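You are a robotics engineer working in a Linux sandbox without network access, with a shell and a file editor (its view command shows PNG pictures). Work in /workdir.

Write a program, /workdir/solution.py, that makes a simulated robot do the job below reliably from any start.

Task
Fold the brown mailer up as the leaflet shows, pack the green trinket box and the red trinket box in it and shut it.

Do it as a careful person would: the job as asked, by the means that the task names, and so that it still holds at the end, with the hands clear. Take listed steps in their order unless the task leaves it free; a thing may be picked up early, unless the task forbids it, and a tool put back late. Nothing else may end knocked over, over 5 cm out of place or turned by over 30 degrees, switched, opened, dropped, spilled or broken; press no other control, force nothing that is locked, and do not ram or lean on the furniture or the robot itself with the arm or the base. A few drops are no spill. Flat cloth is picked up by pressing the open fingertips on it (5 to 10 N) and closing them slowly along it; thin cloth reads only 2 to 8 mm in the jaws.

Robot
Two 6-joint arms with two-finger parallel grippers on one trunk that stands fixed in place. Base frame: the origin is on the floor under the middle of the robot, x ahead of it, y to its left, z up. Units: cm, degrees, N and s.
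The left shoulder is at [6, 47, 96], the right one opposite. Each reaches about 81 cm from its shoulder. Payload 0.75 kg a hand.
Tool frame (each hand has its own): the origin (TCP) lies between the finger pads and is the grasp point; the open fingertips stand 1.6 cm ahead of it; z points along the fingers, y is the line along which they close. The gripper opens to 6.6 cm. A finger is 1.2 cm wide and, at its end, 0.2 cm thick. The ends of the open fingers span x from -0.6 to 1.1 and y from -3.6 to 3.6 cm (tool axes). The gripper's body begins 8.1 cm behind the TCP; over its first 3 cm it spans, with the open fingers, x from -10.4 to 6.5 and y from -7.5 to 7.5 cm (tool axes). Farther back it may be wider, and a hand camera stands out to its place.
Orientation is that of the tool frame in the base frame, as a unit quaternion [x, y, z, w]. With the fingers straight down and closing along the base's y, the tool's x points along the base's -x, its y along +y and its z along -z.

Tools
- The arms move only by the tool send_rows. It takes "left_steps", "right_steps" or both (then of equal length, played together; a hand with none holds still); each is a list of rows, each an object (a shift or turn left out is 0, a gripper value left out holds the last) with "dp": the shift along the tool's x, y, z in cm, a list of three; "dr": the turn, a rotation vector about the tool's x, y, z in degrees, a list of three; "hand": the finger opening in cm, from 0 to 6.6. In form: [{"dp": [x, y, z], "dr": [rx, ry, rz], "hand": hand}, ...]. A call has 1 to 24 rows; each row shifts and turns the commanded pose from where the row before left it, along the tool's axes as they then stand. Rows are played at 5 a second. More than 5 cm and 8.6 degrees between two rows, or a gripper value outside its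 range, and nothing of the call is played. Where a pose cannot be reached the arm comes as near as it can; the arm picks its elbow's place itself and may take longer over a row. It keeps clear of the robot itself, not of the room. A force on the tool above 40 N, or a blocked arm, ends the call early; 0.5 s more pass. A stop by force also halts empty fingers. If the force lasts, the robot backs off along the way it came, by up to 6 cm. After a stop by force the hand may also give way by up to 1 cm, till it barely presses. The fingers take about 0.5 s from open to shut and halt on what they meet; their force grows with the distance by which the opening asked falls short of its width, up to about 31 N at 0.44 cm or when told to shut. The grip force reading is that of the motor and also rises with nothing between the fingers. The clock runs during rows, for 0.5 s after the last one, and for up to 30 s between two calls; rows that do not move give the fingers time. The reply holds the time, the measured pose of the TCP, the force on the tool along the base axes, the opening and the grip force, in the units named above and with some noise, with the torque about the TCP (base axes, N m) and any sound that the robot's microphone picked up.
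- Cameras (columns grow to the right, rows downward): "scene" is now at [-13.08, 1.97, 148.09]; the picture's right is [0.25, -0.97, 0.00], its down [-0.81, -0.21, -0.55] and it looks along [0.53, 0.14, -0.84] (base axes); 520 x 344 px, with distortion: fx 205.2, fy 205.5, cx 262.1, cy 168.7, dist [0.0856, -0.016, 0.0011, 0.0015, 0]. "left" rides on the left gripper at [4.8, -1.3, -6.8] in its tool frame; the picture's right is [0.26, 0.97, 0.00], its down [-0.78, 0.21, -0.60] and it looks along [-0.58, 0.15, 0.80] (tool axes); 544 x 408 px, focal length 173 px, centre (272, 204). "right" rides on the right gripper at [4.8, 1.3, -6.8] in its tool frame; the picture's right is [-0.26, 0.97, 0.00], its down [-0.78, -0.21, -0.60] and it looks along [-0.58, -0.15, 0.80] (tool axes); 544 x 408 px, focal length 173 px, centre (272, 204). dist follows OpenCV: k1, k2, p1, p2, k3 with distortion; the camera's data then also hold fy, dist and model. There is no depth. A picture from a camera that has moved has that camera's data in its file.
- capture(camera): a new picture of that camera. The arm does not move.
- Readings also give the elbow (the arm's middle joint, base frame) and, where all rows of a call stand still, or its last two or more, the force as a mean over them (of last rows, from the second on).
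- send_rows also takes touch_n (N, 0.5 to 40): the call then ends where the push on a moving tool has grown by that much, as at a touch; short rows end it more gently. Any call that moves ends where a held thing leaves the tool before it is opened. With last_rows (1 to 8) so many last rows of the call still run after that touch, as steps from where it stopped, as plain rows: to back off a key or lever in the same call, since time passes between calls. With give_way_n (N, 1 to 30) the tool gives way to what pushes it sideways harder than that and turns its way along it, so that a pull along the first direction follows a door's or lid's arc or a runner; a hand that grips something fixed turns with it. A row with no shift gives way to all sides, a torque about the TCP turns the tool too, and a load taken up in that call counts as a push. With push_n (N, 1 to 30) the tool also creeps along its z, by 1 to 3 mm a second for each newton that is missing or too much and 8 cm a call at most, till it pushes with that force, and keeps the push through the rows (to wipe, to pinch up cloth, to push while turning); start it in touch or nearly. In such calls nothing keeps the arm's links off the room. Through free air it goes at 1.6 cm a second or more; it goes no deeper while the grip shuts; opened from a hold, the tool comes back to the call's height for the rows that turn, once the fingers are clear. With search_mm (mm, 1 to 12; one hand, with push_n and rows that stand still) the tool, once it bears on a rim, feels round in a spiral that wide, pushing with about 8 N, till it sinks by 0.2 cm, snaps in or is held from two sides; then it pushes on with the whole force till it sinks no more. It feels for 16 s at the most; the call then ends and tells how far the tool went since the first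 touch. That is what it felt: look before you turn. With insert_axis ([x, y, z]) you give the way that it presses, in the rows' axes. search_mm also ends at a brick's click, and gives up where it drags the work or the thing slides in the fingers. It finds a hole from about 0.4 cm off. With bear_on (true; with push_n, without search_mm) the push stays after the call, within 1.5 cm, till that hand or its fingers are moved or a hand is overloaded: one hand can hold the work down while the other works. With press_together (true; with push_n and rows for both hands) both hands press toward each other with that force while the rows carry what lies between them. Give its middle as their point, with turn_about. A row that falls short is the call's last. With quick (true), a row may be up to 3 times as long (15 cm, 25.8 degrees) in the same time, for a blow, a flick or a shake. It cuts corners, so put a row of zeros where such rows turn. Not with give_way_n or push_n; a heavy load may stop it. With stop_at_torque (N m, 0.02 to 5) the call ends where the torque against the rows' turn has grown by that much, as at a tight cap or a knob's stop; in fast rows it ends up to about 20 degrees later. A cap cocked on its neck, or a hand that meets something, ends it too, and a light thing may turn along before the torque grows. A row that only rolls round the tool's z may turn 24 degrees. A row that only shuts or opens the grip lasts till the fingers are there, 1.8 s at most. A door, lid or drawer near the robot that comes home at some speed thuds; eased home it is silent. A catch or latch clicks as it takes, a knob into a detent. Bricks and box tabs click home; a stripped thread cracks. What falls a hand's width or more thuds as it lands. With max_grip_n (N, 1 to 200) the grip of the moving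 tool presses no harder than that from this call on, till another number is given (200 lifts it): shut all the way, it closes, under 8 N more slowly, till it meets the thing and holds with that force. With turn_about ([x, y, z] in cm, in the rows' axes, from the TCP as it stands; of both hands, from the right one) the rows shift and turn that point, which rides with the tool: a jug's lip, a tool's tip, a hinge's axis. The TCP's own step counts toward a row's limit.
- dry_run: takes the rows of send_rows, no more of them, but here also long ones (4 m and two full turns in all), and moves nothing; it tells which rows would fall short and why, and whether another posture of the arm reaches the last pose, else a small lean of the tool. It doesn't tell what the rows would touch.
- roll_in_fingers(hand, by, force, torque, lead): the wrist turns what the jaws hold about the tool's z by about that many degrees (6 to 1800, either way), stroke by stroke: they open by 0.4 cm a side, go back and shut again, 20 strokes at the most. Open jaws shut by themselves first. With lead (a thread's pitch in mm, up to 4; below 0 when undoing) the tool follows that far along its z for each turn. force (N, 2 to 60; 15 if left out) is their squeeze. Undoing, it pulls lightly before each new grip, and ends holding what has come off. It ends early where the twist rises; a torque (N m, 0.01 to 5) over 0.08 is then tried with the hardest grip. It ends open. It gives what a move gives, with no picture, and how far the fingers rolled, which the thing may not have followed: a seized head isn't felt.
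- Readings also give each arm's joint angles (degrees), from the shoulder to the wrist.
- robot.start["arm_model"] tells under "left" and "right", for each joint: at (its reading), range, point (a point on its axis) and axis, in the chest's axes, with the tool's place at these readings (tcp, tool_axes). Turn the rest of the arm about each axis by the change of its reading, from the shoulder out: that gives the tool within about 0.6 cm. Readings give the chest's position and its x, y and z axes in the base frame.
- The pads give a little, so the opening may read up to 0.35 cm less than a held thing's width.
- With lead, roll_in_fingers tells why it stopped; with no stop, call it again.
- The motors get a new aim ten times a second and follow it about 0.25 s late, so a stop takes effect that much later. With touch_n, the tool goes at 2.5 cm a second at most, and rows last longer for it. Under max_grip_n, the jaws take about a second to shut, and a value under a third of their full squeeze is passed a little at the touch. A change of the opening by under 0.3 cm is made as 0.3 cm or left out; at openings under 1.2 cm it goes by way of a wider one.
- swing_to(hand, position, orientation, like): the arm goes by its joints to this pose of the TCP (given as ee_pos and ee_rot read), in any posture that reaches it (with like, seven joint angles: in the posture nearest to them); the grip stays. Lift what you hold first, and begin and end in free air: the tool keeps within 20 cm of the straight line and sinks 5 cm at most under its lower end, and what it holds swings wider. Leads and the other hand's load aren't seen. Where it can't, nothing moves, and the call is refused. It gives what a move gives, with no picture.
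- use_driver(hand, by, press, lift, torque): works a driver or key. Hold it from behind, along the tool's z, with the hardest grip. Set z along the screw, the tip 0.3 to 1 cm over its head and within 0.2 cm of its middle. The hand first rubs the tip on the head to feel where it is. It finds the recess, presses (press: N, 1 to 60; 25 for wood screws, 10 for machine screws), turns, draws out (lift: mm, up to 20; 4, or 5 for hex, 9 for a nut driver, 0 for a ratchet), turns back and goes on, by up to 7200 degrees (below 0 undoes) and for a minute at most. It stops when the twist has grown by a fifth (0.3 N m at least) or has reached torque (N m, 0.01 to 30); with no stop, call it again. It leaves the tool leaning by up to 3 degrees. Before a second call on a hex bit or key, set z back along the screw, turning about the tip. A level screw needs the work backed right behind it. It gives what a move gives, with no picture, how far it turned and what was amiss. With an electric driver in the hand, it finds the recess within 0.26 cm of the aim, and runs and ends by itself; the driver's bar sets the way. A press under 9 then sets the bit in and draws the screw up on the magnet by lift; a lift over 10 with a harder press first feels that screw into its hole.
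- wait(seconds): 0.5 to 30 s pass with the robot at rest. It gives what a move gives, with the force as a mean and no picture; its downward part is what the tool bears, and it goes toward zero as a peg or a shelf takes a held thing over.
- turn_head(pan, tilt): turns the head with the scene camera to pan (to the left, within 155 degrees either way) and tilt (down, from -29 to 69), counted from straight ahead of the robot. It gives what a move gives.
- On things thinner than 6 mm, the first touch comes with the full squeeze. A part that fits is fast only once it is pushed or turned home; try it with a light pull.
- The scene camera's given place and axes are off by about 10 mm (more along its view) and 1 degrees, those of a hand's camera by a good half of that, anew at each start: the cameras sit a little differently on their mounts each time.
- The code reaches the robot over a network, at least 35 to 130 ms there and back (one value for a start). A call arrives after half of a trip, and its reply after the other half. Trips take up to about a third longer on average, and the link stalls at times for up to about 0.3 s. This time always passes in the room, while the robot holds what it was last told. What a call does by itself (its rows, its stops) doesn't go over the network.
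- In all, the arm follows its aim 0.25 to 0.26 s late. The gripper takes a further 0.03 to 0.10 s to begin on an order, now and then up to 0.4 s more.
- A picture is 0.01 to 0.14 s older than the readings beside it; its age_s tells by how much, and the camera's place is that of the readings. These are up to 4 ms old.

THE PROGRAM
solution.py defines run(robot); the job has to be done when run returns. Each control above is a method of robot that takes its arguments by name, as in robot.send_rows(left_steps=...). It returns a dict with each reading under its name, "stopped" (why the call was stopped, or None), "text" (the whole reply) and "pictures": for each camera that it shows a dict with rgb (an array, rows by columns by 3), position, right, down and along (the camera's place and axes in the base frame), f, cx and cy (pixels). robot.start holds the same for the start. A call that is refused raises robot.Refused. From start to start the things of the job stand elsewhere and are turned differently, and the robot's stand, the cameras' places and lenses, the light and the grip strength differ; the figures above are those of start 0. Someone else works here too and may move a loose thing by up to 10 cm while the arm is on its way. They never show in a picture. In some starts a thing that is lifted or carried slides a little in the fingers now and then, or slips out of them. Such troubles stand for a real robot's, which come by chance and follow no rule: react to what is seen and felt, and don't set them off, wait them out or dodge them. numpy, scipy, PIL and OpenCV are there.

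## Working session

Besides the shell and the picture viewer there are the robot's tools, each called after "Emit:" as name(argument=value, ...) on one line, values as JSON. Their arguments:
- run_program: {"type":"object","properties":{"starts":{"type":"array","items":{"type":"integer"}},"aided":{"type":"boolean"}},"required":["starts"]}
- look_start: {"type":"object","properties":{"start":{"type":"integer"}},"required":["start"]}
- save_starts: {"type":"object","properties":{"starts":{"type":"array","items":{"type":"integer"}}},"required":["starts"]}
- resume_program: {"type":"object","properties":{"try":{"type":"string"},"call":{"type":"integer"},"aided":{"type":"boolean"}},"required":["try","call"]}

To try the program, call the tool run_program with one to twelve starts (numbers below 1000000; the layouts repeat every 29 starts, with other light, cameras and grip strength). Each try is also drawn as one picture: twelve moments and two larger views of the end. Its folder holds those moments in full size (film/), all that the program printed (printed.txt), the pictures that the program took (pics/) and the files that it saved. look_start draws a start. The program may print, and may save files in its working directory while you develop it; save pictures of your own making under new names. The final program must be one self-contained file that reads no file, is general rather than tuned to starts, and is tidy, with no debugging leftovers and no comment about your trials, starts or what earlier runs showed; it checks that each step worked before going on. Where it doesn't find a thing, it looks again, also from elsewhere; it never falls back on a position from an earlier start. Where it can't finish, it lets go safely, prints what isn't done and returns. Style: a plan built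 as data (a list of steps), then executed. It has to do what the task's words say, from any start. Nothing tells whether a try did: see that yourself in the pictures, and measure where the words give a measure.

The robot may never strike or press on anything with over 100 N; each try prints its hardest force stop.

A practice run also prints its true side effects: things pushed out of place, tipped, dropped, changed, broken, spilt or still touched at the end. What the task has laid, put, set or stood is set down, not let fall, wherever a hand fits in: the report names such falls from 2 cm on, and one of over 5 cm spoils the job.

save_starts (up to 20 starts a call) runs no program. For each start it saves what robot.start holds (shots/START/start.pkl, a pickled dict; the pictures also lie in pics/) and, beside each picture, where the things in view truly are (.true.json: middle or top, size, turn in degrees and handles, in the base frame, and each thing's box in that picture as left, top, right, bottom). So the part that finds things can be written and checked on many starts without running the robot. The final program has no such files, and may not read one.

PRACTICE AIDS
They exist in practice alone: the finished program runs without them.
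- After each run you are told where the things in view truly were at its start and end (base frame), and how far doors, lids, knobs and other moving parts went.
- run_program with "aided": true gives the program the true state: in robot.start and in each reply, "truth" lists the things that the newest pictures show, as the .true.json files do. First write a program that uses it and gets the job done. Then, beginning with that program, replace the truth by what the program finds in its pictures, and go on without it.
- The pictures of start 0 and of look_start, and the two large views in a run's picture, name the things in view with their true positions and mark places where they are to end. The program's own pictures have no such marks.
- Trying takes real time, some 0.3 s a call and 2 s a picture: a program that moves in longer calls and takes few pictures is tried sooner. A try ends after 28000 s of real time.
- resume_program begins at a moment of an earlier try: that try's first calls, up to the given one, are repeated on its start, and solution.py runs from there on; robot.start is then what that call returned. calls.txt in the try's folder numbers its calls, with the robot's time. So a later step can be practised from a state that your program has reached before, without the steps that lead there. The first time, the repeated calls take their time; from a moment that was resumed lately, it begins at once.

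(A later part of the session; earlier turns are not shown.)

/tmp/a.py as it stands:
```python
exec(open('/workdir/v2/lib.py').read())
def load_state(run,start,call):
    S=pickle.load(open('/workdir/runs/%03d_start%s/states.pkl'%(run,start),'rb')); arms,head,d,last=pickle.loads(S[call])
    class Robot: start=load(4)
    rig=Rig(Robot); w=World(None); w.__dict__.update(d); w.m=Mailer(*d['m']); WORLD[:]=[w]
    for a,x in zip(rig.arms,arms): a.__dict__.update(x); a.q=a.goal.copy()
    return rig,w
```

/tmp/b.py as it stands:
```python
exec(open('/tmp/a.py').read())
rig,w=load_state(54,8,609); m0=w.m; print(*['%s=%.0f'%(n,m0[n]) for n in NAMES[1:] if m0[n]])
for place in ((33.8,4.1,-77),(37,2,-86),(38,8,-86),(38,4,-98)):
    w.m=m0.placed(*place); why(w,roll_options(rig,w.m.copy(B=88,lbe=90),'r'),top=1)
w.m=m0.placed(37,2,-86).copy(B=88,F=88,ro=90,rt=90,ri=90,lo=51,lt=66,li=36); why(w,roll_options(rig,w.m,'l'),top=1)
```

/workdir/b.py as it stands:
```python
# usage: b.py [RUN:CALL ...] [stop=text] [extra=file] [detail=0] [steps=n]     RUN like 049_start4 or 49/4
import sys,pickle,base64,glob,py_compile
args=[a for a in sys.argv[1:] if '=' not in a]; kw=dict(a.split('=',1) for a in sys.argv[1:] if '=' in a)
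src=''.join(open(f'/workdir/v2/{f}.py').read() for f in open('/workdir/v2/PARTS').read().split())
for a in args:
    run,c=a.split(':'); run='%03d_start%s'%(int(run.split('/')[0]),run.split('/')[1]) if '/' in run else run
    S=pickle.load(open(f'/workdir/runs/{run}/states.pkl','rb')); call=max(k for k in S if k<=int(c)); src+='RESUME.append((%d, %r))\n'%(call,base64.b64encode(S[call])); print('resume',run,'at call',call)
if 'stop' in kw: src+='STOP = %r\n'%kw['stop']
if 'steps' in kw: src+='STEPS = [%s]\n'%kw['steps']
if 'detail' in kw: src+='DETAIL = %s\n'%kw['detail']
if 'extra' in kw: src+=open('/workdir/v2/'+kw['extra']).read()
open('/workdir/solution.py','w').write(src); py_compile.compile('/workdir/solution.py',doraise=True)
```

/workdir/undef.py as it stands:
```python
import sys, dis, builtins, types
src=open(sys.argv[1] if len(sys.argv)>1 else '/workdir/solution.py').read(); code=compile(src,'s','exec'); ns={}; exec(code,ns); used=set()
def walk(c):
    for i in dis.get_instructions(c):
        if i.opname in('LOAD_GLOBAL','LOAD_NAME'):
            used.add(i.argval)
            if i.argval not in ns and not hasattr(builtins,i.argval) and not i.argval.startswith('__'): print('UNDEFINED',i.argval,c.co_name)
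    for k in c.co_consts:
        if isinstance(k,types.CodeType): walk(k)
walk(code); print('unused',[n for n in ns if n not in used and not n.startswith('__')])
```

```bash
cd /workdir; python3 b.py 56/27:212 steps=1 && cd /tmp && python3 /workdir/undef.py; cat /workdir/v2/fold.py
```

```text
resume 056_start27 at call 212
unused ['PLATFORM', 'run', 'sys', 'unpack_view', 'overlay', 'why']

def curled(m, side, outer, rolled):
    """The mailer with a side flap's outer wall at one angle, and its two upper creases bent by rolled in all."""
    top = min(max(m[side + 't'], rolled / 2, rolled - 12), 95)
    return m.copy(**{side + 'o': outer, side + 't': top, side + 'i': rolled - top}, **{side + ear: max(m[side + ear], outer) for ear in ('fe', 'be')})
def inward(m, name): return m.R[:, 1] if name == 'F' else -hand_of(name) * m.R[:, 0]
def on_flap(name, r, along):
    """The point of the blank that lies r beyond a flap's crease."""
    return (along, -5.65 - r) if name == 'F' else (hand_of(name) * (r + (8.0 if name[-1] == 'e' else 14.3)), along)
def lying(m, name):
    """Whether a flap's edge is too near the table for a fingertip to get under it."""
    return m.at(name, *on_flap(name, FLAP, LIFT_SPOTS[name[-1]][0]))[2] < TABLE_Z + 1.1
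def rolled_in(m, side): return m[side + 'o'] > 75 and m[side + 't'] + m[side + 'i'] > 160

FLAP = 5.31
LIFT_SPOTS = {'F': (-2.1, 2.1, -4.5, 4.5), 'e': (7.9,), 'i': (0.0, -0.8, 0.8)}
PRY_FORCE = {'F': 17, 'e': 7, 'i': 11}
SIDE_CURL = (2, 3), (5, 8), (9, 13), (14, 21), (20, 30), (27, 36), (35, 41), (46, 46), (58, 51), (70, 56), (82, 62)
def hook_point(R, d, opening):
    """The lowest point on the inner edge of the fingertip that pushes along d, from between the fingertips."""
    return np.r_[(R @ [0, -np.sign(R[:, 1] @ d) * opening / 2, 0.1])[:2], lowest(R, opening)]
def lift_options(rig, m, name, top, flat):
    """The inner face of a finger takes a flap by its edge and carries it round: off the table if it lies flat, else to the angle top."""
    side, d, squeeze = name[0], inward(m, name), PRY_FORCE[name[-1]]
    if name[-1] == 'i':
        hinges = side + 'o', side + 't', name
        shapes = [curled(m, side, outer, max(rolled, m[name] + m[side + 't'])) for outer, rolled in SIDE_CURL if m[side + 'o'] < outer <= (35 if flat else top)]
    else:
        hinges = name,; angles = (5, 11, 18, 27, 36, 44) if flat else [t for t in (20, 30, 42, 55, 70, 85, 100, 115, 130, 143, 155) if t < top - 4] + [top]
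        shapes = [m.copy(**{name: t}) for t in angles if t > m[name] + 2]
    def make(R, y):
        finger = -np.sign(R[:, 1] @ d); edge = m.at(name, *on_flap(name, FLAP, y), -THICK / 2); lap = 0 if flat else min(1.0 if name == 'F' else 1.3, edge[2] - TABLE_Z - 0.15)
        grab = lambda shape: shape.at(name, *on_flap(name, FLAP, y), -THICK / 2) + lap * R[:, 2] / -R[2, 2] + 0.095 * lap * d
        wide = 6.0 if flat else 3.6; start = grab(m) - 0.5 * d - hook_point(R, d, wide) + (TABLE_Z - edge[2]) * flat * UP; touch = (*hinges, 'table')
        marks = [Mark(start - 0.3 * d - 2.5 * R[:, 2], R, wide, m), Mark(start, R, wide, m, touch)]; hook = hook_point(R, d, 3.6)
        for shape in shapes:
            slope = sum(shape[n] for n in hinges); radius = FLAP - lap - (1.0 if name == 'F' else 1.7) * ramp(slope, 75, 115) + lap * ramp(slope, 75, 115)
            along = shape.at(name, *on_flap(name, 0, y)) - shape.at(name, *on_flap(name, 1, y))
            p = bearing(shape, name, *on_flap(name, radius, y), R, 3.6, finger) if slope > 68 and not flat else grab(shape) - hook
            force = bending_force(m, shape, hinges, shape.at(name, *on_flap(name, FLAP if slope < 68 else radius, y)))
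            force += along * max(0, squeeze - force @ d) * (ramp(slope, 75, 30) if flat else ramp(slope, 70, 10))
            marks.append(Mark(p, R, 3.6, shape, touch, wrench(force, hook)))
        return marks
    leans = (0, 5, -5, 10, -10) if flat else (0, 10, -10, 20, -20, 28, -28)
    for (k, y), a, lean, more, flip in itertools.product(enumerate(LIFT_SPOTS[name[-1]][:2 if flat else 4]), rig.arms, leans, (0, 4) if name == 'F' else (0,), (1, -1)):
        R = rot(lean * d) @ rot(-((5.5 if flat else 12) + more) * np.cross(UP, d)) @ frame(-UP, y=d * flip)
        yield option(0.2 * k + (lean / (8 if flat else 20)) ** 2 + more / 3, a, make, R, y)
def far_wall_holds(m, side):
    """Holds on the finished wall opposite to a side, or on the floor near it."""
    away = -hand_of(side); return holds(m, [(0.1 * abs(y), away * 7.9, y) for y in (0, -2)] + [(0.3, away * x, -0.5) for x in (0, 3)])
def plan_lift(rig, w, name, top):
    m, away, flat = w.m, -hand_of(name), lying(w.m, name)
    if name == 'F': holders = holds(m, [(0.1 * y, 0, y) for y in (1.5, 4)] if flat else [(0.2 * abs(x), x, 1.5) for x in (-6.5, -4, -2, 0, 2, 4, 6.5)])
    elif name[-1] == 'e': holders = holds(m, [(0.05 * x + 0.1 * (8 - y), away * x, y) for x in (1, 4, 6.5) for y in (8, 4)])
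    elif rolled_in(m, 'lr'[away > 0]): holders = far_wall_holds(m, name)
    else: holders = holds(m, [(0.1 * (x + 3), away * x, y) for x in (-1, 1, 3) for y in (-1.5, 0.5)], [(0.6 + 0.1 * x, away * x) for x in (2.2, 4)])
    return choose_pair(rig, w, lift_options(rig, m, name, top, flat), holders)
def tip_height(a):
    p, R = a.pose(); return p[2] + lowest(R, round(a.opening, 1))
def find_edge(rig, a, b, mark, d, squeeze):
    """Set a fingertip on the table outside the card's edge and close it against that, keeping it down on the table. Returns how far the hand is off its plan."""
    rig.move(a, [(mark.p + 0.6 * UP, mark.R)], speed=1.0); rig.settle(a); rig.move(a, [(mark.p - 0.25 * UP, mark.R, None, -UP)], speed=0.3); trace(rig, a, 'land')
    p, R = a.pose(); table, down = tip_height(a), 3.5; rig.press(a, -down * UP)
    for force, opening in ((2, 5.2), (3, 4.4), (3, 3.6), (4, 2.8), ((squeeze + 4) / 2, 0), (squeeze, 0)):
        above = tip_height(a) - table; down += min(3, 25 * max(0, above - 0.03)); p[2] = table - lowest(R, round(max(opening, a.opening - 0.8), 1))
        rig.play({a: rig.rows(a, [(p, R, opening, force * d - down * UP)]), b: [braced(b, force * d)]}, max_grip_n=max(1.5, force / 2)); trace(rig, a, 'close %.2f %.1f' % (tip_height(a) - table, down))
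        if a.opening < 1.2: raise Trouble('the finger missed the edge')
    return min(0.2, table - TABLE_Z) * UP + ((p - mark.p) @ d + 0.7) * d
def pry(rig, a, b, marks, d, squeeze):
    """The gripper's own force limit keeps the finger against the card's edge while the arm lifts it."""
    shift = find_edge(rig, a, b, marks[1], d, squeeze)
    rig.move(a, [(k.p + shift, k.R, None, k.load) for k in marks[2:]], speed=0.5); trace(rig, a, 'pry', True)
    k = marks[-1]; lag = k.p[2] + shift[2] - a.pose()[0][2]
    if lag > 0.4: rig.move(a, [(k.p + shift + lag * UP, k.R, None, k.load)], speed=0.5); trace(rig, a, 'more', True)
    p, R = a.pose(); a.goal = a.q.copy()
    rig.play({a: rig.rows(a, [(p, R, min(6.6, a.opening + 0.6)), (p - 1.2 * d, R), (p - 1.2 * d + 3 * UP, R)], 1.5), b: [braced(b, 0 * d)]}, max_grip_n=200)
def crease_hard(rig, a, mark, d):
    """Bear down on the front wall, which its flat ears hold up, till the fingertip is as low as the mark."""
    load = 20
    for _ in range(6):
        rig.press(a, load * (0.25 * d - UP)); trace(rig, a, 'hard', True); load = min(32, load + 0.6 * (27 - np.linalg.norm(a.force)))
        if a.pose()[0][2] < mark.p[2] + 0.1: break
    a.goal = a.q.copy()
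def lift(rig, w, stroke, name, top):
    a, b, d, flat = stroke.arm, stroke.hold.arm, inward(w.m, name), lying(w.m, name); hold_down(rig, w, stroke.hold, 24)
    marks = beside(rig, w, stroke, lambda m: lift_options(rig, m, name, top, flat)); start = marks[1]
    if flat: pry(rig, a, b, marks, d, PRY_FORCE[name[-1]])
    else:
        rig.move(a, [start], speed=1.0); rig.settle(a); first = Mark(start.p + 0.55 * d, start.R, start.opening, w.m, (), marks[2].load * [1, 1, 0, 0, 0, 0])
        follow(rig, a, [first] + [k for k in marks[2:] if k.m['F'] < 150], 5, holder=b)
        if name == 'F': crease_hard(rig, a, marks[-1], d)
        ease_back(rig, a, [k for k in marks[2:] if k.m[name[0] + 'o' if name[-1] == 'i' else name] > springs_to(top) - 14], b); withdraw(rig, a, -d, -d + 5 * UP)
    let_go(rig, stroke.hold)

def round_options(rig, m, name, spot, shapes, turns, leans, steepest=0.45):
    """The shut fingers take a small flap round by its outer face. turns: (cost, function from first tool axes and shape to tool axes)."""
    rest = m[name]; normals = np.array([shape.axes(name)[:, 2] for shape in shapes]); ends = [0, len(shapes) // 2, -1]
    def make(first, turn):
        marks = []
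        for shape, normal in zip(shapes, normals):
            R = turn(first, shape); touch = (name, PANELS[name][0]) if shape[name] > 150 else (name,)
            marks.append(Mark(bearing(shape, name, *spot, R), R, 0, shape, touch, normal * moment(name, shape[name], rest) / 3.55))
        start, R = marks[0].p - 0.75 * normals[0], marks[0].R
        return [Mark(start - 3.8 * R[:, 2], R, 0, m), Mark(start, R, 0, m)] + marks
    for lean, R in attitudes(leans, 30, 20):
        R = m.R @ R
        for cost, turn in turns if -R[:, 2] @ normals[0] < steepest else ():
            axes = [turn(R, shapes[i]) for i in ends]; against = max(-A[:, 2] @ normals[i] for A, i in zip(axes, ends))
            for a in rig.arms if against < steepest else ():
                effort = reach_cost(a, shapes[0].at(name, *spot), axes[0])
                if effort < 3: effort = max(effort, reach_cost(a, shapes[-1].at(name, *spot), axes[-1]))
                if effort < 3: yield option(cost + (lean / 68) ** 2 + 3 * max(0, against) ** 2, a, make, R, turn, counted=effort)
def angles_to(rest, top, step): return np.linspace(rest, top, max(1, math.ceil((top - rest) / step)) + 1)
def ear_options(rig, m, ear):
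    front, sx, fast = ear[1] == 'f', hand_of(ear), bool(held_fast(m)); wall = lambda t: {'F': max(86, m['F'])} if front else {'B': m['B'] + (min(m['B'], 18) - m['B']) * ramp(t, 100, 175) * (not fast)}
    shapes = [m.copy(**{ear: t}, **wall(t)) for t in angles_to(m[ear], 158 if fast and not front else 174, 18)]
    turns = [(swing / 150, lambda R, shape, swing=swing: Rz(-sx * swing * ramp(shape[ear], 45, 174)) @ R) for swing in ((0,) if front else (0, 25, 50))]
    return round_options(rig, m, ear, (sx * 11.7, -8.1) if front else (sx * 11.9, 9.2), shapes, turns, (0, 14, 28, 42, 54) if front else (20, 28, 36, 44, 52, 60), 0.45 if front else 0.64)
def plan_ear(rig, w, ear):
    away = -hand_of(ear)
    if ear[1] == 'f': holders = holds(w.m, wall=[(0.1 * x, away * x) for x in (2.2, 4.2, 6)])
    elif held_fast(w.m): holders = far_wall_holds(w.m, ear)
    else: holders = holds(w.m, [(0.08 * abs(x - 1), away * x, y) for x in (-1, 2, 5) for y in (-2, 1)])
    return choose_pair(rig, w, ear_options(rig, w.m, ear), holders)
def push_round(rig, w, stroke, name, options, force):
    a, b = stroke.arm, stroke.hold.arm; hold_down(rig, w, stroke.hold, force); marks = beside(rig, w, stroke, options)
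    rig.move(a, [marks[1]], speed=1.5); follow(rig, a, marks[2:], 5, holder=b)
    ease_back(rig, a, [k for k in marks[2:] if k.m[name] > 68], b); withdraw(rig, a, -5 * a.pose()[1][:, 2]); let_go(rig, stroke.hold)
def fold_ear(rig, w, stroke, ear): push_round(rig, w, stroke, ear, lambda m: ear_options(rig, m, ear), 22)

def back_options(a, m, ear, helped=False):
    """The jaws take a back ear as a handle, swing the back wall up by it and press the ear down on the floor. helped: the other hand holds the floor."""
    spot = hand_of(ear) * 11.2, 7.5; rest = m['B']; touch = (ear, ear[0] + 'fe', 'floor', ear[0] + 'o', 'table')
    def make(first, last, flip):
        marks = []
        for t in angles_to(rest, 92, 13):
            shape = m.copy(B=t, **{ear: 82}); p = shape.at(ear, *spot); _, y, z = (p - shape.at('B', 0, 5.65)) @ m.R; need = moment('B', t, rest)
            R = m.R @ rot([last + (first - last) * (92 - t) / 92, 0, 0]) @ frame(-UP, y=[flip, 0, 0])
            push = np.clip((need + 18 * y) / z, 0, 8); force = np.array([0, -push, -(18 if push else need / -y)])
            if helped: force = np.array([0, -z, y]) * need / (y * y + z * z)
            marks.append(Mark(p, R, 0.3, shape.copy(B=min(t, 88)), touch, m.R @ force if t < 91 else -(15 if helped else 24) * UP, not helped))
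        k, turn = marks[-1], rot(-9 * m.R[:, 0]); p, R = m.at(ear, *spot), marks[0].R
        if not helped: marks.append(Mark(k.p + (turn - np.eye(3)) @ m.R @ [0, -3.2, 1.5] - 0.2 * m.R[:, 1], turn @ k.R, 0.3, k.m.copy(B=85), touch))
        return [Mark(p - 3.5 * R[:, 2], R, 3.5, m, alone=not helped), Mark(p, R, 3.5, m, touch, alone=not helped)] + marks
    for first, last, flip in itertools.product((-30, -20, -10, 0), (12, 16, 20, 24, 28, 35), (1, -1)):
        yield option(((last - 20) / 20) ** 2 + ((first + 30) / 30) ** 2, a, make, first, last, flip)
def first_back_options(rig, m): return [o for a in rig.arms for o in back_options(a, m, 'lbe', True)]
def plan_back(rig, w):
    return choose_pair(rig, w, first_back_options(rig, w.m), holds(w.m, [(0.1 * x, x, y) for x in (0, 3, 6.5) for y in (-2, 0)]))
def take_back(rig, a, marks, holder=None):
    take(rig, a, marks[1]); trace(rig, a, 'grip', True)
    if a.opening < 0.08: raise Trouble('the jaws missed the ear')
    follow(rig, a, gripping(marks[2:]), 6, holder=holder); bear_down(rig, a, 24)
def raise_back(rig, w, stroke):
    a, b = stroke.arm, stroke.hold.arm; hold_down(rig, w, stroke.hold, 24); marks = beside(rig, w, stroke, lambda m: first_back_options(rig, m))
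    take_back(rig, a, marks, b); ease_back(rig, a, gripping([k for k in marks[2:] if k.m['B'] > 42]), b); release(rig, a, 3.0, 4); let_go(rig, stroke.hold)

ROLL = (92, 80, 1), (92, 90, 1), (92, 102, 1), (92, 116, 0.75), (91, 134, 0.55), (90, 150, 0.4), (90, 180, 0.19)
FORWARD_LEANS = (0, 0), (7, 7), (-6, 3), (12, 12), (0, 18), (9, 18), (18, 18), (12, 24), (24, 24)
def roll_options(rig, m, side):
    """One fingertip rolls the inner wall over the ears while the other finger backs the outer wall. A flap that is curled already is first raised by that other finger."""
    sx, outer, inner = hand_of(side), side + 'o', side + 'i'; d = inward(m, inner); hinges = outer, side + 't', inner; outer0, rolled0 = m[outer], m[side + 't'] + m[inner]; touch = (*hinges, side + 'fe', side + 'be')
    raising = [curled(m, side, max(angle, outer0), rolled0) for angle in (0, 65, 80, 92) if rolled0 > 66]
    stages = [] if raising else [(outer0, rolled0, 1), (0.6 * outer0 + 28, 0.6 * rolled0 + 22, 1), (72, 55, 1), (84, 68, 1)]
    stages += [stage for stage in ROLL if stage[1] > min(rolled0 - 8, 140)]; shapes = [curled(m, side, max(angle, outer0), max(rolled, rolled0)) for angle, rolled, _ in stages]
    def make(out, first, last, y, flip):
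        marks = []; axes = lambda lean: m.R @ rot([0, sx * lean, 0]) @ rot([first + (last - first) * min(1, len(marks) / 5), 0, 0]) @ frame(-UP, y=[flip, 0, 0]); finger = np.sign(axes(0)[:, 1] @ d)
        for shape in raising:
            R = axes(33); force = shape.axes(outer)[:, 2] * moment(outer, shape[outer], outer0) / 4.5
            marks.append(Mark(bearing(shape, outer, sx * 12.8, y, R, 6.3, -finger), R, 6.3, shape, touch, wrench(force, -R[:, 1] * finger * 3.15)))
        for shape, (_, rolled, share) in zip(shapes, stages):
            lean = out * share; R = axes(lean); p = bearing(shape, inner, sx * 17.9, y, R, 0.0, finger); span = min(6.5, (p - shape.at(outer, sx * 12.5, 0, -THICK / 2)) @ d / cosd(lean))
            backed = rolled > 75 and p[2] - span * sind(lean) < TABLE_Z + 4.95; span = span if backed else 6.3; tip = R[:, 1] * finger * span / 2
            force = (bending_force(m, shape, hinges, p) + 3 * d * backed) * ramp(rolled, 180, 135)
            marks.append(Mark(p - tip, R, max(span, 1.2), shape, touch, wrench(force, tip)))
        k = marks[0]; start = k.p - (0.5 * m.axes(outer)[:, 2] if raising else m.axes(inner)[:, 2] * [1, 1, 0] + 0.3 * d)
        return [Mark(start - (5 if raising else 3.5) * k.R[:, 2], k.R, k.opening, m), Mark(start, k.R, k.opening, m, touch[:3] * bool(raising))] + marks
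    for a, out, (first, last), y, flip in itertools.product(rig.arms, (19, 24), FORWARD_LEANS, (0.0, -1.5), (1, -1)):
        yield option((last / 28) ** 2 + (last - first) / 60 + 0.1 * abs(y) + (24 - out) / 15, a, make, out, first, last, y, flip)
def plan_roll(rig, w, side):
    m, far = w.m, 'lr'[side == 'l']
    if rolled_in(m, far): return choose_pair(rig, w, roll_options(rig, m, side), holds(m, [(0.1 * abs(y), hand_of(far) * 7.9, y) for y in (0, -2)]))
    return choose_pair(rig, w, roll_options(rig, m.copy(B=88, **{far + 'be': 90}), side), lambda a, stroke: back_options(a, m, far + 'be'), least=-0.7)
def squeeze_home(rig, a, mark, axis):
    """The jaws squeeze the double wall and rock. Leaning out lets the tabs creep over the floor; leaning in draws them down into their slots, till they click."""
    p, heard = np.r_[mark.p[:2], a.pose()[0][2]], rig.clicks; rig.move(a, [(p, mark.R, 0)], max_grip_n=200); rig.grip(a, 0); trace(rig, a, 'squeeze', True)
    for swing in (8, 8, 12, 8):
        if a.opening > 2.6: raise Trouble('the inner wall is caught')
        for lean, down, squeeze in ((swing, 2, 200 if a.opening > 1.1 else 2.5), (swing, 2, 200), (-3, 11, 200)):
            rig.move(a, [(p, rot(lean * axis) @ mark.R, None, -down * UP)], turn=2.5, max_grip_n=squeeze); trace(rig, a, 'rock %d' % lean, True)
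        rig.move(a, [(p, rot(lean * axis) @ mark.R)])
        if rig.clicks > heard: break
def turn_ear_in(rig, b, m, ear):
    """Turn a held ear a little past square, so that it comes to rest clear of the outer wall."""
    (p, R), crease, turn = b.pose(), m.at(ear, hand_of(ear) * 8.0, 8.0), Rz(-hand_of(ear) * 14); b.goal = b.q.copy()
    rig.move(b, [(p, R, None, -4 * UP), (crease + turn @ (p - crease), turn @ R, None, -4 * UP)], turn=4); trace(rig, b, 'turn', True)
def roll_side(rig, w, stroke, side):
    a, hold = stroke.arm, stroke.hold; b, by_ear = hold.arm, len(hold.marks) > 3; w.pressed[side] = w.clicks[side] = 0
    if by_ear:
        begin(rig, w, hold); take_back(rig, b, hold.marks[:-1]); (p, R), (pressed, eased) = b.pose(), hold.marks[-2:]
        rig.move(b, [(p + eased.p - pressed.p + 0.2 * w.m.R[:, 1], eased.R @ pressed.R.T @ R, None, -7 * UP)], speed=0.3); w.m['B'] = 87; trace(rig, b, 'hold', True)
    else: hold_down(rig, w, hold, 18)
    marks = beside(rig, w, stroke, lambda m: roll_options(rig, m.copy(B=max(m['B'], 87)), side)); rig.move(a, [marks[1]], speed=1.5)
    extra = follow(rig, a, marks[2:6], 3, holder=b, max_grip_n=200); follow(rig, a, marks[6:-1], 5, extra, holder=b)
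    squeeze_home(rig, a, marks[-1], hand_of(side) * w.m.R[:, 1]); release(rig, a, 3.2, 6.5); trace(rig, a, 'open', True)
    if by_ear: turn_ear_in(rig, b, w.m, 'lr'[side == 'l'] + 'be'); release(rig, b, 2.5, 6)
    else: let_go(rig, hold)
SEAT_SPOTS = 0, -2.5, 2
def plan_seat(rig, w, side):
    spots = [(0, hand_of(side) * 7.8, SEAT_SPOTS[w.pressed[side] % 3]), (1, hand_of(side) * 7.8, -1)]
    return choose(w, [o for a in rig.arms for o in finger_holds(a, w.m, cloud_of(w.m), spots)])
def seat(rig, w, stroke, side):
    """The shut fingers press the top of a rolled wall down till its tabs click."""
    hold_down(rig, w, stroke, min(32, 22 + 7 * w.pressed[side])); trace(rig, stroke.arm, 'seat', True); let_go(rig, stroke); w.pressed[side] += 1
def seated(w, side): return w.pressed[side] >= (1 if w.clicks[side] else len(SEAT_SPOTS) + 1)
```

Emit:
resume_program(try="056_start27", call=212, aided=true)

```text
start 27: the program ran to its end; ended at 406 s after 42 calls; force stops 0; side effects: parcel board was pushed out of place; picture: runs/059_start27/film.png
truly, at the start (base frame, cm): brown mailer middle [30.4, 13.5, 74.1], turned -66.0 degrees; green trinket box middle [50.6, 1.9, 75.7], turned -74.0 degrees; brown mailer inside top [30.8, 13.7, 74.3], turned -66.0 degrees; red trinket box middle [52.6, -5.2, 75.7], turned -74.0 degrees; brown mailer right front ear middle [27.3, 0.6, 74.1], turned to -0.0 degrees (shut 90.0, open 0.0); brown mailer right inner wall middle [37.4, -1.9, 74.1], turned to 0.0 degrees (shut 90.0, open 0.0); brown mailer right wall top middle [36.2, 0.8, 74.1], turned to 0.0 degrees (shut 90.0, open 0.0); brown mailer right outer wall middle [35.0, 3.5, 74.1], turned to -0.0 degrees (shut 90.0, open 0.0); brown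 mailer left lid wing middle [41.7, 28.7, 74.1], turned to 0.0 degrees (shut 90.0, open 0.0); brown mailer left back ear middle [33.5, 26.4, 74.1], turned to 0.0 degrees (shut 90.0, open 0.0); brown mailer lid middle [45.4, 20.3, 74.1], turned to -0.0 degrees (shut 90.0, open 0.0); brown mailer back wall middle [38.0, 17.0, 74.1], turned to -0.0 degrees (shut 90.0, open 0.0); brown mailer tuck flap middle [52.4, 23.5, 74.1], turned to -0.0 degrees (shut 90.0, open 0.0); brown mailer front wall middle [22.9, 10.1, 74.1], turned to 0.0 degrees (shut 90.0, open 0.0); brown mailer left outer wall middle [25.9, 23.5, 74.1], turned to -0.0 degrees (shut 90.0, open 0.0); brown mailer left wall top middle [24.6, 26.2, 74.1], turned to 0.0 degrees (shut 90.0, open 0.0)
truly, at the end (base frame, cm): brown mailer middle [41.1, 10.0, 74.2], turned -70.0 degrees; green trinket box middle [54.7, -15.8, 75.7], turned -74.0 degrees; brown mailer inside top [41.5, 10.1, 74.3], turned -70.0 degrees; red trinket box middle [56.8, -23.2, 75.7], turned -74.0 degrees; brown mailer left front ear middle [30.1, 17.2, 75.1], turned to 0.1 degrees (shut 90.0, open 0.0); brown mailer right front ear middle [37.1, -2.6, 75.1], turned to -0.0 degrees (shut 90.0, open 0.0); brown mailer left outer wall middle [37.4, 20.3, 74.2], turned to 0.0 degrees (shut 90.0, open 0.0); brown mailer front wall middle [33.5, 7.3, 75.2], turned to 22.9 degrees (shut 90.0, open 0.0); brown mailer left wall top middle [36.4, 23.1, 74.2], turned to 0.7 degrees (shut 90.0, open 0.0); brown mailer right outer wall middle [44.8, -0.4, 74.2], turned to 0.2 degrees (shut 90.0, open 0.0); brown mailer right wall top middle [45.8, -3.2, 74.2], turned to -0.1 degrees (shut 90.0, open 0.0); brown mailer left inner wall middle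 [35.4, 25.9, 74.2], turned to -0.0 degrees (shut 90.0, open 0.0); brown mailer right inner wall middle [46.8, -6.0, 74.2], turned to 0.1 degrees (shut 90.0, open 0.0); brown mailer left back ear middle [45.3, 22.6, 74.2], turned to 0.1 degrees (shut 90.0, open 0.0); brown mailer right back ear middle [52.3, 2.9, 74.2], turned to 0.0 degrees (shut 90.0, open 0.0); brown mailer back wall middle [49.0, 12.8, 74.2], turned to 0.0 degrees (shut 90.0, open 0.0)
truly, parts that move: brown mailer right front ear turns from 90 (shut) to 0 (open) degrees: -0 at the start, -0 to -0 on the way, -0 at the end; brown mailer right inner wall turns from 90 (shut) to 0 (open) degrees: 0 at the start, 0 to 0.2 on the way, 0.1 at the end; brown mailer right wall top turns from 90 (shut) to 0 (open) degrees: 0 at the start, -0.1 to 0 on the way, -0.1 at the end; brown mailer right outer wall turns from 90 (shut) to 0 (open) degrees: -0 at the start, -0.1 to 0.2 on the way, 0.2 at the end; brown mailer left lid wing turns from 90 (shut) to 0 (open) degrees: 0 at the start, 0 to 0 on the way, 0 at the end; brown mailer left back ear turns from 90 (shut) to 0 (open) degrees: 0 at the start, 0 to 0.1 on the way, 0.1 at the end; brown mailer lid turns from 90 (shut) to 0 (open) degrees: -0 at the start, -0 to -0 on the way, -0 at the end; brown mailer back wall turns from 90 (shut) to 0 (open) degrees: -0 at the start, -0 to -0 on the way, 0 at the end
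```

```bash
cd /workdir; cat b.py; cat s2.sh; ./s2.sh 059 2>/dev/null | cut -c1-600; tail -3 runs/059_start27/calls.txt; ls runs/059_start27
```

```text
# usage: b.py [RUN:CALL ...] [stop=text] [extra=file] [detail=0] [steps=n]     RUN like 049_start4 or 49/4
import sys,pickle,base64,glob,py_compile
args=[a for a in sys.argv[1:] if '=' not in a]; kw=dict(a.split('=',1) for a in sys.argv[1:] if '=' in a)
src=''.join(open(f'/workdir/v2/{f}.py').read() for f in open('/workdir/v2/PARTS').read().split())
for a in args:
    run,c=a.split(':'); run='%03d_start%s'%(int(run.split('/')[0]),run.split('/')[1]) if '/' in run else run
    S=pickle.load(open(f'/workdir/runs/{run}/states.pkl','rb')); call=max(k for k in S if k<=int(c)); src+='RESUME.append((%d, %r))\n'%(call,base64.b64encode(S[call])); print('resume',run,'at call',call)
if 'stop' in kw: src+='STOP = %r\n'%kw['stop']
if 'steps' in kw: src+='STEPS = [%s]\n'%kw['steps']
if 'detail' in kw: src+='DETAIL = %s\n'%kw['detail']
if 'extra' in kw: src+=open('/workdir/v2/'+kw['extra']).read()
open('/workdir/solution.py','w').write(src); py_compile.compile('/workdir/solution.py',doraise=True)
#!/bin/bash
# terse summary: steps (count) and troubles
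for d in /workdir/runs/$1*; do echo "--- $(basename $d)"; python3 - $d <<'PY'
import sys,re
out=[];last=None
for l in open(sys.argv[1]+'/out.txt'):
    l=re.sub(' +',' ',l.strip())
    if l.startswith('##'):
        a=l.split(); key=''.join(x[0] for x in a[1:-1] if x not in('the','a'))[:5]
        out.append('%s@%s'%(a[1]+'-'+key[1:],a[-1]) if key!=last else '+'+a[-1]); last=key
    elif re.match('TROUBLE|NOROOM|GIVE|MOVED|HELD|\w*Error',l): out.append('{%s}'%l.replace('TROUBLE ','').replace('there is ','')[:48])
    elif l.startswith('END'): out.append(l)
    elif l.startswith('place') and not out[-1].endswith('P'): out[-1]+='P'
    elif 'WRONG' in l: out.append('<%s>'%l.split('fit')[1].replace('WRONG','').strip()[:60])
print(' '.join(out))
PY
done
--- 059_start27
raise-fw@214 END calls 42 real 399 s cpu 8 s
252 405.8 s capture
253 406.0 s capture
254 406.1 s capture
calls.txt
film
film.png
log.pkl
looks.pkl
out.txt
pics
printed.txt
solution.py
states.pkl
```

```bash
cd /workdir; cat v2/arm.py v2/hold.py
```

```text
TIP = np.array([0.38, 0, 1.51])
STIFF = np.radians([75, 275, 235, 52, 190, 25])
class Trouble(Exception):
    """A step can't go on as planned."""
class NoRoom(Trouble):
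    """The hands can't do a step where the mailer lies."""
class NoWay(Trouble):
    """An arm finds no free way."""
class Slipped(Trouble):
    """What the jaws held has left them."""
class Lost(Exception):
    """The mailer can't be made out in the pictures."""
class Moved(Trouble):
    """A thing isn't where it was seen."""
def jacobian(h, q, point=None):
    p, R, ax, pt = chain(h, q); p = p + R @ TIP if point is None else point
    return np.vstack([np.cross(ax, p - pt).T * math.pi / 180, ax.T])

def wrench(force=None, at=(0, 0, 0), moment=0.0):
    """Force and moment about the point between the fingertips, for a force that acts that far from it."""
    force = np.zeros(3) if force is None else np.asarray(force, float)
    return force if len(force) == 6 else np.r_[force, np.cross(at, force) + moment]

class Arm:
    """One arm. Its poses are true poses of the point between the fingertips."""
    def __init__(s, h):
        s.h = h; s.zero = np.zeros(6); s.base = np.zeros(3); s.tip = TIP.copy(); s.cam_p = CAM_P[h]; s.cam_R = CAM_R[h]
        s.band = np.array([0.28, 0.7, 0.26, 0.2, 0.18, 0.28]); s.planted = s.gripping = False; s.held = None; s.sag = np.zeros(6); s.side = np.zeros(6); s.load = np.zeros(3)
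    def read(s, rep):
        s.raw = np.array(rep[s.h + '_ee_pos'], float), Rot.from_quat(rep[s.h + '_ee_rot']).as_matrix()
        j = joints(rep, s.h); p, R = chain(s.h, j)[:2]; J = jacobian(s.h, j, p)[:3]
        s.q = j + J.T @ np.linalg.solve(J @ J.T + 0.05 * np.eye(3), s.raw[0] - p); s.raw = s.raw[0], chain(s.h, s.q)[1]
        s.opening = rep[s.h + '_opening']; s.force = np.array(rep[s.h + '_ft_force'], float); s.squeeze = rep[s.h + '_grip_force']
    def pose(s, q=None):
        p, R = chain(s.h, (s.q if q is None else q) + s.zero)[:2]; return p + R @ s.tip + s.base, R
    def solve(s, p, R):
        q = ik(s.h, np.asarray(p) - R @ s.tip - s.base, R); return None if q is None else q - s.zero
    def camera(s, q=None):
        p, R = s.pose(q); return p + R @ (s.cam_p - TIP), R @ s.cam_R
    def give(s, q, load):
        return jacobian(s.h, q).T @ (load * np.repeat([180 / math.pi, 1], 3)) / 100 / STIFF
    def aims(s, path, loads):
        """Joint commands that make up for sag and friction and press with the given loads."""
        out, side, last = [], s.side.copy(), s.q
        for q, load in zip(path, loads):
            side = np.clip(side + (q - last) / 0.08, -1, 1) * (not s.planted); last, s.load = q, wrench(load)
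            out.append(q + s.give(q, s.load) + s.sag + s.band * side)
        s.side, s.goal = side, last
        return out

class Rig:
    """The robot, seen as two calibrated arms."""
    def __init__(s, robot):
        s.robot = robot; s.clicks = 0; s.head = None; s.left, s.right = s.arms = Arm('left'), Arm('right'); s.take(robot.start)
        for a in s.arms: s.sync(a)
    def other(s, a): return s.arms[a is s.left]
    def take(s, rep):
        s.clicks += sum(line.count('click') for line in rep.get('text', '').splitlines() if 'heard' in line)
        if 'left_ee_pos' in rep:
            for a in s.arms: a.read(rep)
        record(s, rep)
        return rep
    def sync(s, a):
        a.cmd, a.goal, a.side, a.load = a.raw, a.q.copy(), np.zeros(6), np.zeros(3)
    def swing(s, a, q):
        p, R = chain(a.h, q)[:2]
        s.take(s.robot.swing_to(hand=a.h, position=p.tolist(), orientation=Rot.from_matrix(R).as_quat().tolist(), like=[q[0], q[1], 0, *q[2:]]))
        s.sync(a); a.cmd, a.goal = (p, R), np.array(q, float)
    def script(s, aims):
        """The rows of one call toward the first of these aims, each with the number of its aim. aims: [{arm: (position, axes, opening)}]."""
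        script = []
        for i, aim in enumerate(aims):
            gaps = {a: (p - a.cmd[0], rv(R @ a.cmd[1].T)) for a, (p, R, _) in aim.items()}
            parts = math.ceil(max(max(np.linalg.norm(d) / 4.9, np.linalg.norm(w) / 8.4, 0.1) for d, w in gaps.values()))
            if len(script) + parts > 24: break
            for _ in range(parts):
                script.append((i, {}))
                for a, (d, w) in gaps.items():
                    pos, R = a.cmd; a.cmd = pos + d / parts, rot(w / parts) @ R
                    script[-1][1][a] = row = {'dp': (R.T @ d / parts).tolist(), 'dr': (R.T @ w / parts).tolist()}
                    if aim[a][2] is not None: row['hand'] = float(np.clip(aim[a][2], 0, 6.6))
            for a in aim: a.cmd = aim[a][:2]
        return script
    def play(s, plans, **options):
        """plans: {arm: [(joints, opening or None, load)]}, one entry for each row. A flap that leaves a hand which only pushes it doesn't end them."""
        aims = [{} for _ in range(max(map(len, plans.values())))]; patience = 4
        for a, plan in plans.items():
            joints, openings, loads = zip(*plan, *[(plan[-1][0], None, plan[-1][2])] * (len(aims) - len(plan)))
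            for aim, q, opening in zip(aims, a.aims(joints, loads), openings): aim[a] = *chain(a.h, q)[:2], opening
        while aims:
            resting = {a: (*a.cmd, None) for a in s.arms}; script = s.script(aims)
            rep = s.take(s.robot.send_rows(**{a.h + '_steps': [rows[a] for _, rows in script] for a in aims[0]}, **options))
            stop = rep['stopped'] or ''; short = [a for a in aims[0] if any(k.startswith(a.h + ' hand out of reach') for k in rep)]; slipped = 'held thing left' in stop
            if stop or short: log('STOP', stop[:80], [v for k, v in rep.items() if 'out of reach' in k])
            if slipped and patience and not any(a.gripping and a.h + ' hand' in stop for a in s.arms):
                row = re.search(r'row (\d+)', stop); patience -= 1
                aims = [{**resting, **aim} for aim in aims[script[min(int(row[1]) if row else 24, len(script)) - 1][0]:]]
                for a in s.arms: a.cmd = a.raw
            elif stop or short:
                for a in s.arms if stop else short: s.sync(a)
                raise (Slipped if slipped else Trouble)(stop or 'a pose is out of reach')
            else: aims = aims[script[-1][0] + 1:]
    def rows(s, a, marks, speed=3.5, turn=6.0, straight=True):
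        """Rows through the marks (position, axes[, opening[, load]]), straight or by the joints."""
        out, q0, load0 = [], a.goal, wrench(a.load)
        for mark in marks:
            p, R, opening, load = (*mark, None, None)[:4]; load = wrench(load)
            q1 = a.solve(p, R); p0, R0 = a.pose(q0); w = rv(R @ R0.T)
            if q1 is None: raise Trouble('a pose is out of reach')
            if straight:
                n = max(1, math.ceil(max(np.linalg.norm(p - p0) / speed, np.linalg.norm(w) / turn, np.linalg.norm((load - load0)[:3]) / 4) - 1e-6))
                path = [a.solve(p0 + (p - p0) * t, rot(w * t) @ R0) for t in np.arange(1, n + 1) / n]
                if any(q is None for q in path): raise Trouble('a path is out of reach')
            else:
                path = s.blend(a, q0, q1, speed, turn); n = len(path)
            out += [(q, opening if i == 0 else None, load0 + (load - load0) * (i + 1) / n) for i, q in enumerate(path)]
            q0, load0 = q1, load
        return out
    def blend(s, a, q0, q1, speed=3.5, turn=6.0):
        poses = [a.pose(q0 + (q1 - q0) * t) for t in np.linspace(0, 1, 9)]
        n = max(1, math.ceil(8 * max(max(np.linalg.norm(u[0] - v[0]) / speed, np.linalg.norm(rv(u[1].T @ v[1])) / turn) for u, v in zip(poses, poses[1:]))))
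        return [q0 + (q1 - q0) * (i + 1) / n for i in range(n)]
    def move(s, a, marks, speed=3.5, turn=6.0, straight=True, **options):
        a.planted = False
        s.play({a: s.rows(a, marks, speed, turn, straight)}, **options)
    def settle(s, a, tol=0.1, tries=4):
        """In free air: bring the tool to its goal, and learn how the arm sags here."""
        for _ in range(tries):
            miss = a.goal - a.q; off = jacobian(a.h, a.q) @ miss
            if np.linalg.norm(off[:3]) < tol and np.linalg.norm(off[3:]) < 1.0: return
            a.sag = a.sag + 0.7 * miss; s.play({a: [(a.goal, None, np.zeros(3))]})
    def press(s, a, load, opening=None, **options):
        """Bear with this load on what the fingers touch now."""
        a.goal, a.planted = a.q.copy(), True
        s.play({a: s.rows(a, [(*a.pose(), opening, load)])}, **options)
    def grip(s, a, opening, **options):
        s.play({a: [(a.goal, opening, a.load), (a.goal, None, a.load)]}, **options)
    def picture(s, name): return s.take(s.robot.capture(camera=name))['pictures'][name]

CREASE = {'F': 16.1, 'B': 16.1, 'L': 14.4, 'T': 13.4, 'e': 4.8, 'o': 11.3, 't': 10.7, 'i': 10.7, 'w': 10.1}
def hand_of(name): return -1 if name[0] == 'l' else 1
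def springs_to(angle): return max(0.0, 0.58 * (angle - 13))
def moment(name, angle, rest):
    """What it takes (N cm) to bend a crease to that angle from where it rests."""
    peak = 15 + max(rest, 0) / 0.58
    return CREASE[name[-1]] * (1.4 + 0.002 * angle) * min(1.0, max(0.0, angle - rest) / (peak - rest))
def bending_force(m, shape, names, point, helped=0.0, softness=1.0):
    """The force at a point that holds these creases of the mailer in that shape."""
    _, _, axes, pivots = shape.frames(); levers = np.array([np.cross(axes[IDX[n]], point - pivots[IDX[n]]) for n in names])
    need = np.array([moment(n, shape[n], m[n]) for n in names]) - helped
    return np.linalg.solve(levers.T @ levers + softness * np.eye(3), levers.T @ need)
def lowest(R, opening):
    """The height of the fingers' lowest point, from between the fingertips."""
    return (finger_points(opening) @ R[2]).min()
def bearing(shape, panel, x, y, R, opening=0.0, finger=0):
    """Where the hand is when a finger bears on the panel's outer face at (x, y)."""
    A, t = (v[IDX[panel]] for v in shape.frames()[:2]); p = A @ [x, y, 0] + t - R[:, 1] * finger * opening / 2
    P = finger_points(round(opening, 1)); P = (p + P[P[:, 1] * finger >= 0] @ R.T - t) @ A
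    u = np.clip((P[:, :2] + [21, 13]) * 20, 0, 839).astype(int); on = LABELS[u[:, 1], u[:, 0]] == IDX[panel]
    return p - A[:, 2] * (P[on, 2].max(initial=0) + THICK / 2)
def option(cost, a, make, *values, counted=0.0): return cost + counted, a, functools.partial(make, *values), counted

def finger_holds(a, m, cloud, spots):
    """The shut fingers bear on the floor, or on the top of a finished side wall. spots: (cost, x, y)."""
    def make(p, R, touch):
        p = p - lowest(R, 0) * UP
        return [Mark(p + 2.5 * UP - 0.5 * R[:, 2], R, 0, m, alone=True), Mark(p, R, 0, cloud, touch)]
    for cost, x, y in spots:
        on_wall = abs(x) > 7.5; p = m.at('floor', x, y, 5.55 if on_wall else THICK / 2)
        touch = [n for n in NAMES if n[0] == 'lr'[x > 0] and n[1] != 'w'] if on_wall else ('floor', 'B', 'table')
        for lean, R in attitudes((0, 14, 28), 180) if on_wall else attitudes((0, 14, 28, 42), 45):
            R = m.R @ R; effort = reach_cost(a, p, R)
            if effort < 3: yield option(cost + (lean / (30 if on_wall else 34)) ** 2, a, make, p, R, touch, counted=effort)
def wall_holds(a, m, cloud, spots):
    """The jaws take the front wall from above and press it down. spots: (cost, x)."""
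    upright = m.copy(F=max(m['F'], 87))
    def make(x, R):
        p = m.at('F', x, -9.0)
        return [Mark(p - 4 * R[:, 2], R, 2.6, m, alone=True), Mark(p, R, 2.6, m, ('F',), alone=True), Mark(upright.at('F', x, -9.0), R, 0.3, cloud, ('F',))]
    for (cost, x), side, out, flip in itertools.product(spots, (0, 15, -15, 30, -30, 42, -42), (0, 10), (1, -1)):
        yield option(cost + (side / 33) ** 2 + out / 30, a, make, x, m.R @ rot([out, 0, 0]) @ rot([0, side, 0]) @ frame(-UP, y=[0, flip, 0]))
def holds(m, floor=(), wall=()):
    def options(a, stroke):
        cloud = joined([k.m for k in stroke.marks]); return [*finger_holds(a, m, cloud, floor), *wall_holds(a, m, cloud, wall)]
    return options

def stand_by(rig, w, a, margin=1.5):
    p = np.array([30, 3 - 39 * SIGN[a.h], 105.0]); travel(rig, w, a, a.solve(p, stance(a.h, p, 5, 0, 0)), margin=margin)
def stance(h, p, lean, swing, spin):
    """Tool axes at p: leaning away from the shoulder, swung to the left of that, and spun about the fingers."""
    d = np.asarray(p) - SH[h]
    return Rz(math.degrees(math.atan2(d[1], d[0]))) @ rot([swing, -lean, 0]) @ np.diag([-1.0, 1, -1]) @ Rz(spin)
def approach(rig, w, stroke):
    """Bring the hand to the start of its stroke."""
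    a = stroke.arm; travel(rig, w, a, stroke.postures[0].q, stroke.marks[0].opening); rig.settle(a, 0.15)
def begin(rig, w, stroke):
    """Take the other arm away if it is in the way, go to the start and see that the mailer hasn't moved meanwhile."""
    b = rig.other(stroke.arm)
    if Posture(b, b.q, b.opening).apart(sweep(stroke.postures)) < 2.5: stand_by(rig, w, b)
    approach(rig, w, stroke); check_still(rig, w)
def bear_down(rig, a, force):
    load = force
    for _ in range(3):
        rig.press(a, -load * UP)
        if abs(a.force[2] - force) < 3: break
        load = min(force + 10, load + 0.8 * (force - a.force[2]))
def take(rig, a, mark):
    """Go in with open jaws and shut them."""
    rig.move(a, [mark], speed=1.2); rig.settle(a); rig.grip(a, 0, max_grip_n=200); a.gripping = True
def hold_down(rig, w, hold, force):
    a, last = hold.arm, hold.marks[-1]; begin(rig, w, hold)
    if len(hold.marks) == 2: rig.move(a, [(last.p + 0.7 * UP, last.R)], speed=0.8)
    else: take(rig, a, hold.marks[1])
    rig.move(a, [(last.p, last.R, None, -6 * UP)], speed=0.4); bear_down(rig, a, force); trace(rig, a, 'hold')
def withdraw(rig, a, *shifts):
    """Stop pushing, then shift the hand."""
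    p, R = a.pose(); a.goal = a.q.copy(); rig.move(a, [(p + shift, R) for shift in (0, *shifts)], speed=1.5)
def release(rig, a, opening, distance):
    """Stop pushing, open the jaws where they are and draw them back."""
    a.goal, a.gripping = a.q.copy(), False; rig.move(a, [a.pose()]); rig.grip(a, opening); withdraw(rig, a, -distance * a.pose()[1][:, 2])
def let_go(rig, hold):
    if len(hold.marks) == 2: withdraw(rig, hold.arm, 3 * UP)
    else: release(rig, hold.arm, 2.6, np.linalg.norm(hold.marks[0].p - hold.marks[1].p) + 0.5)
def beside(rig, w, stroke, options):
    """With the mailer held: see where it lies now, fit the stroke to that and go to its start."""
    glance(rig, w); stroke = choose_beside(rig, w, stroke.arm, options(w.m)); describe(w, stroke); approach(rig, w, stroke)
    return stroke.marks

def between(a, marks):
    """Steps through the marks, with the jaws moving a little at a time."""
    steps = []
    for k in marks:
        p, R, opening, load = steps[-1] if steps else (*a.pose(a.goal), a.opening, wrench(a.load)); turn = rv(k.R @ R.T)
        n = 0 if k.opening is None else math.ceil(abs(k.opening - opening) / 0.6 - 0.3)
        steps += [(p + (k.p - p) * t, rot(turn * t) @ R, opening + (k.opening - opening) * t, load + (wrench(k.load) - load) * t) for t in np.arange(1, n) / max(n, 1)]
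        steps.append((k.p, k.R, k.opening, wrench(k.load)))
    return steps
def braced(b, load):
    """A row in which the holding arm leans against the other one's push."""
    return b.goal, None, np.r_[-0.6 * load[:2], b.load[2]]
def stretched(rows, n): return [rows[((i + 1) * len(rows) - 1) // n] for i in range(n)]
def pushing(mark, load): return Mark(mark.p, mark.R, mark.opening, mark.m, load=load)
def gripping(marks): return [Mark(k.p, k.R, None, k.m, load=k.load) for k in marks]
def follow(rig, a, marks, most, extra=(0, 0, 0), holder=None, holder_marks=None, **options):
    """Go through the marks; where the hand lags, it pushes harder, by up to most newtons. Returns that extra force."""
    a.planted = False
    for i, k in enumerate(marks):
        plans = {a: rig.rows(a, between(a, [pushing(k, wrench(k.load) + wrench(extra))]), 0.8)}
        if holder_marks: plans[holder] = stretched(rig.rows(holder, [holder_marks[i]], 0.3), len(plans[a]))
        elif holder: plans[holder] = [braced(holder, load) for _, _, load in plans[a]]
        rig.play(plans, **options); trace(rig, a, 'f x[%s]' % fmt(np.array(extra) @ WORLD[0].m.R, 0), k is marks[-1]); lag = k.p - a.pose()[0]
        if np.linalg.norm(lag) > 3.5 or (k.opening and a.opening > k.opening + 0.3 and a.squeeze > 14): raise Trouble('the %s hand is held up' % a.h)
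        J = jacobian(a.h, a.q)[:3] * 180 / math.pi; soft = J @ (J.T / np.degrees(STIFF)[:, None]) / 100
        extra = extra + 0.6 * np.linalg.solve(soft + 0.05 * np.eye(3), lag); extra *= min(1, most / (np.linalg.norm(extra) + 1e-9))
    return extra
def ease_back(rig, a, marks, holder):
    """Go back through the marks with a fading push, so that the flap doesn't snap."""
    rows = rig.rows(a, between(a, [pushing(k, k.load * ramp(-i, 1 - len(marks), 1)) for i, k in enumerate(marks[::-1])]), 1.5)
    rig.play({a: rows, holder: [braced(holder, load) for _, _, load in rows]})
```

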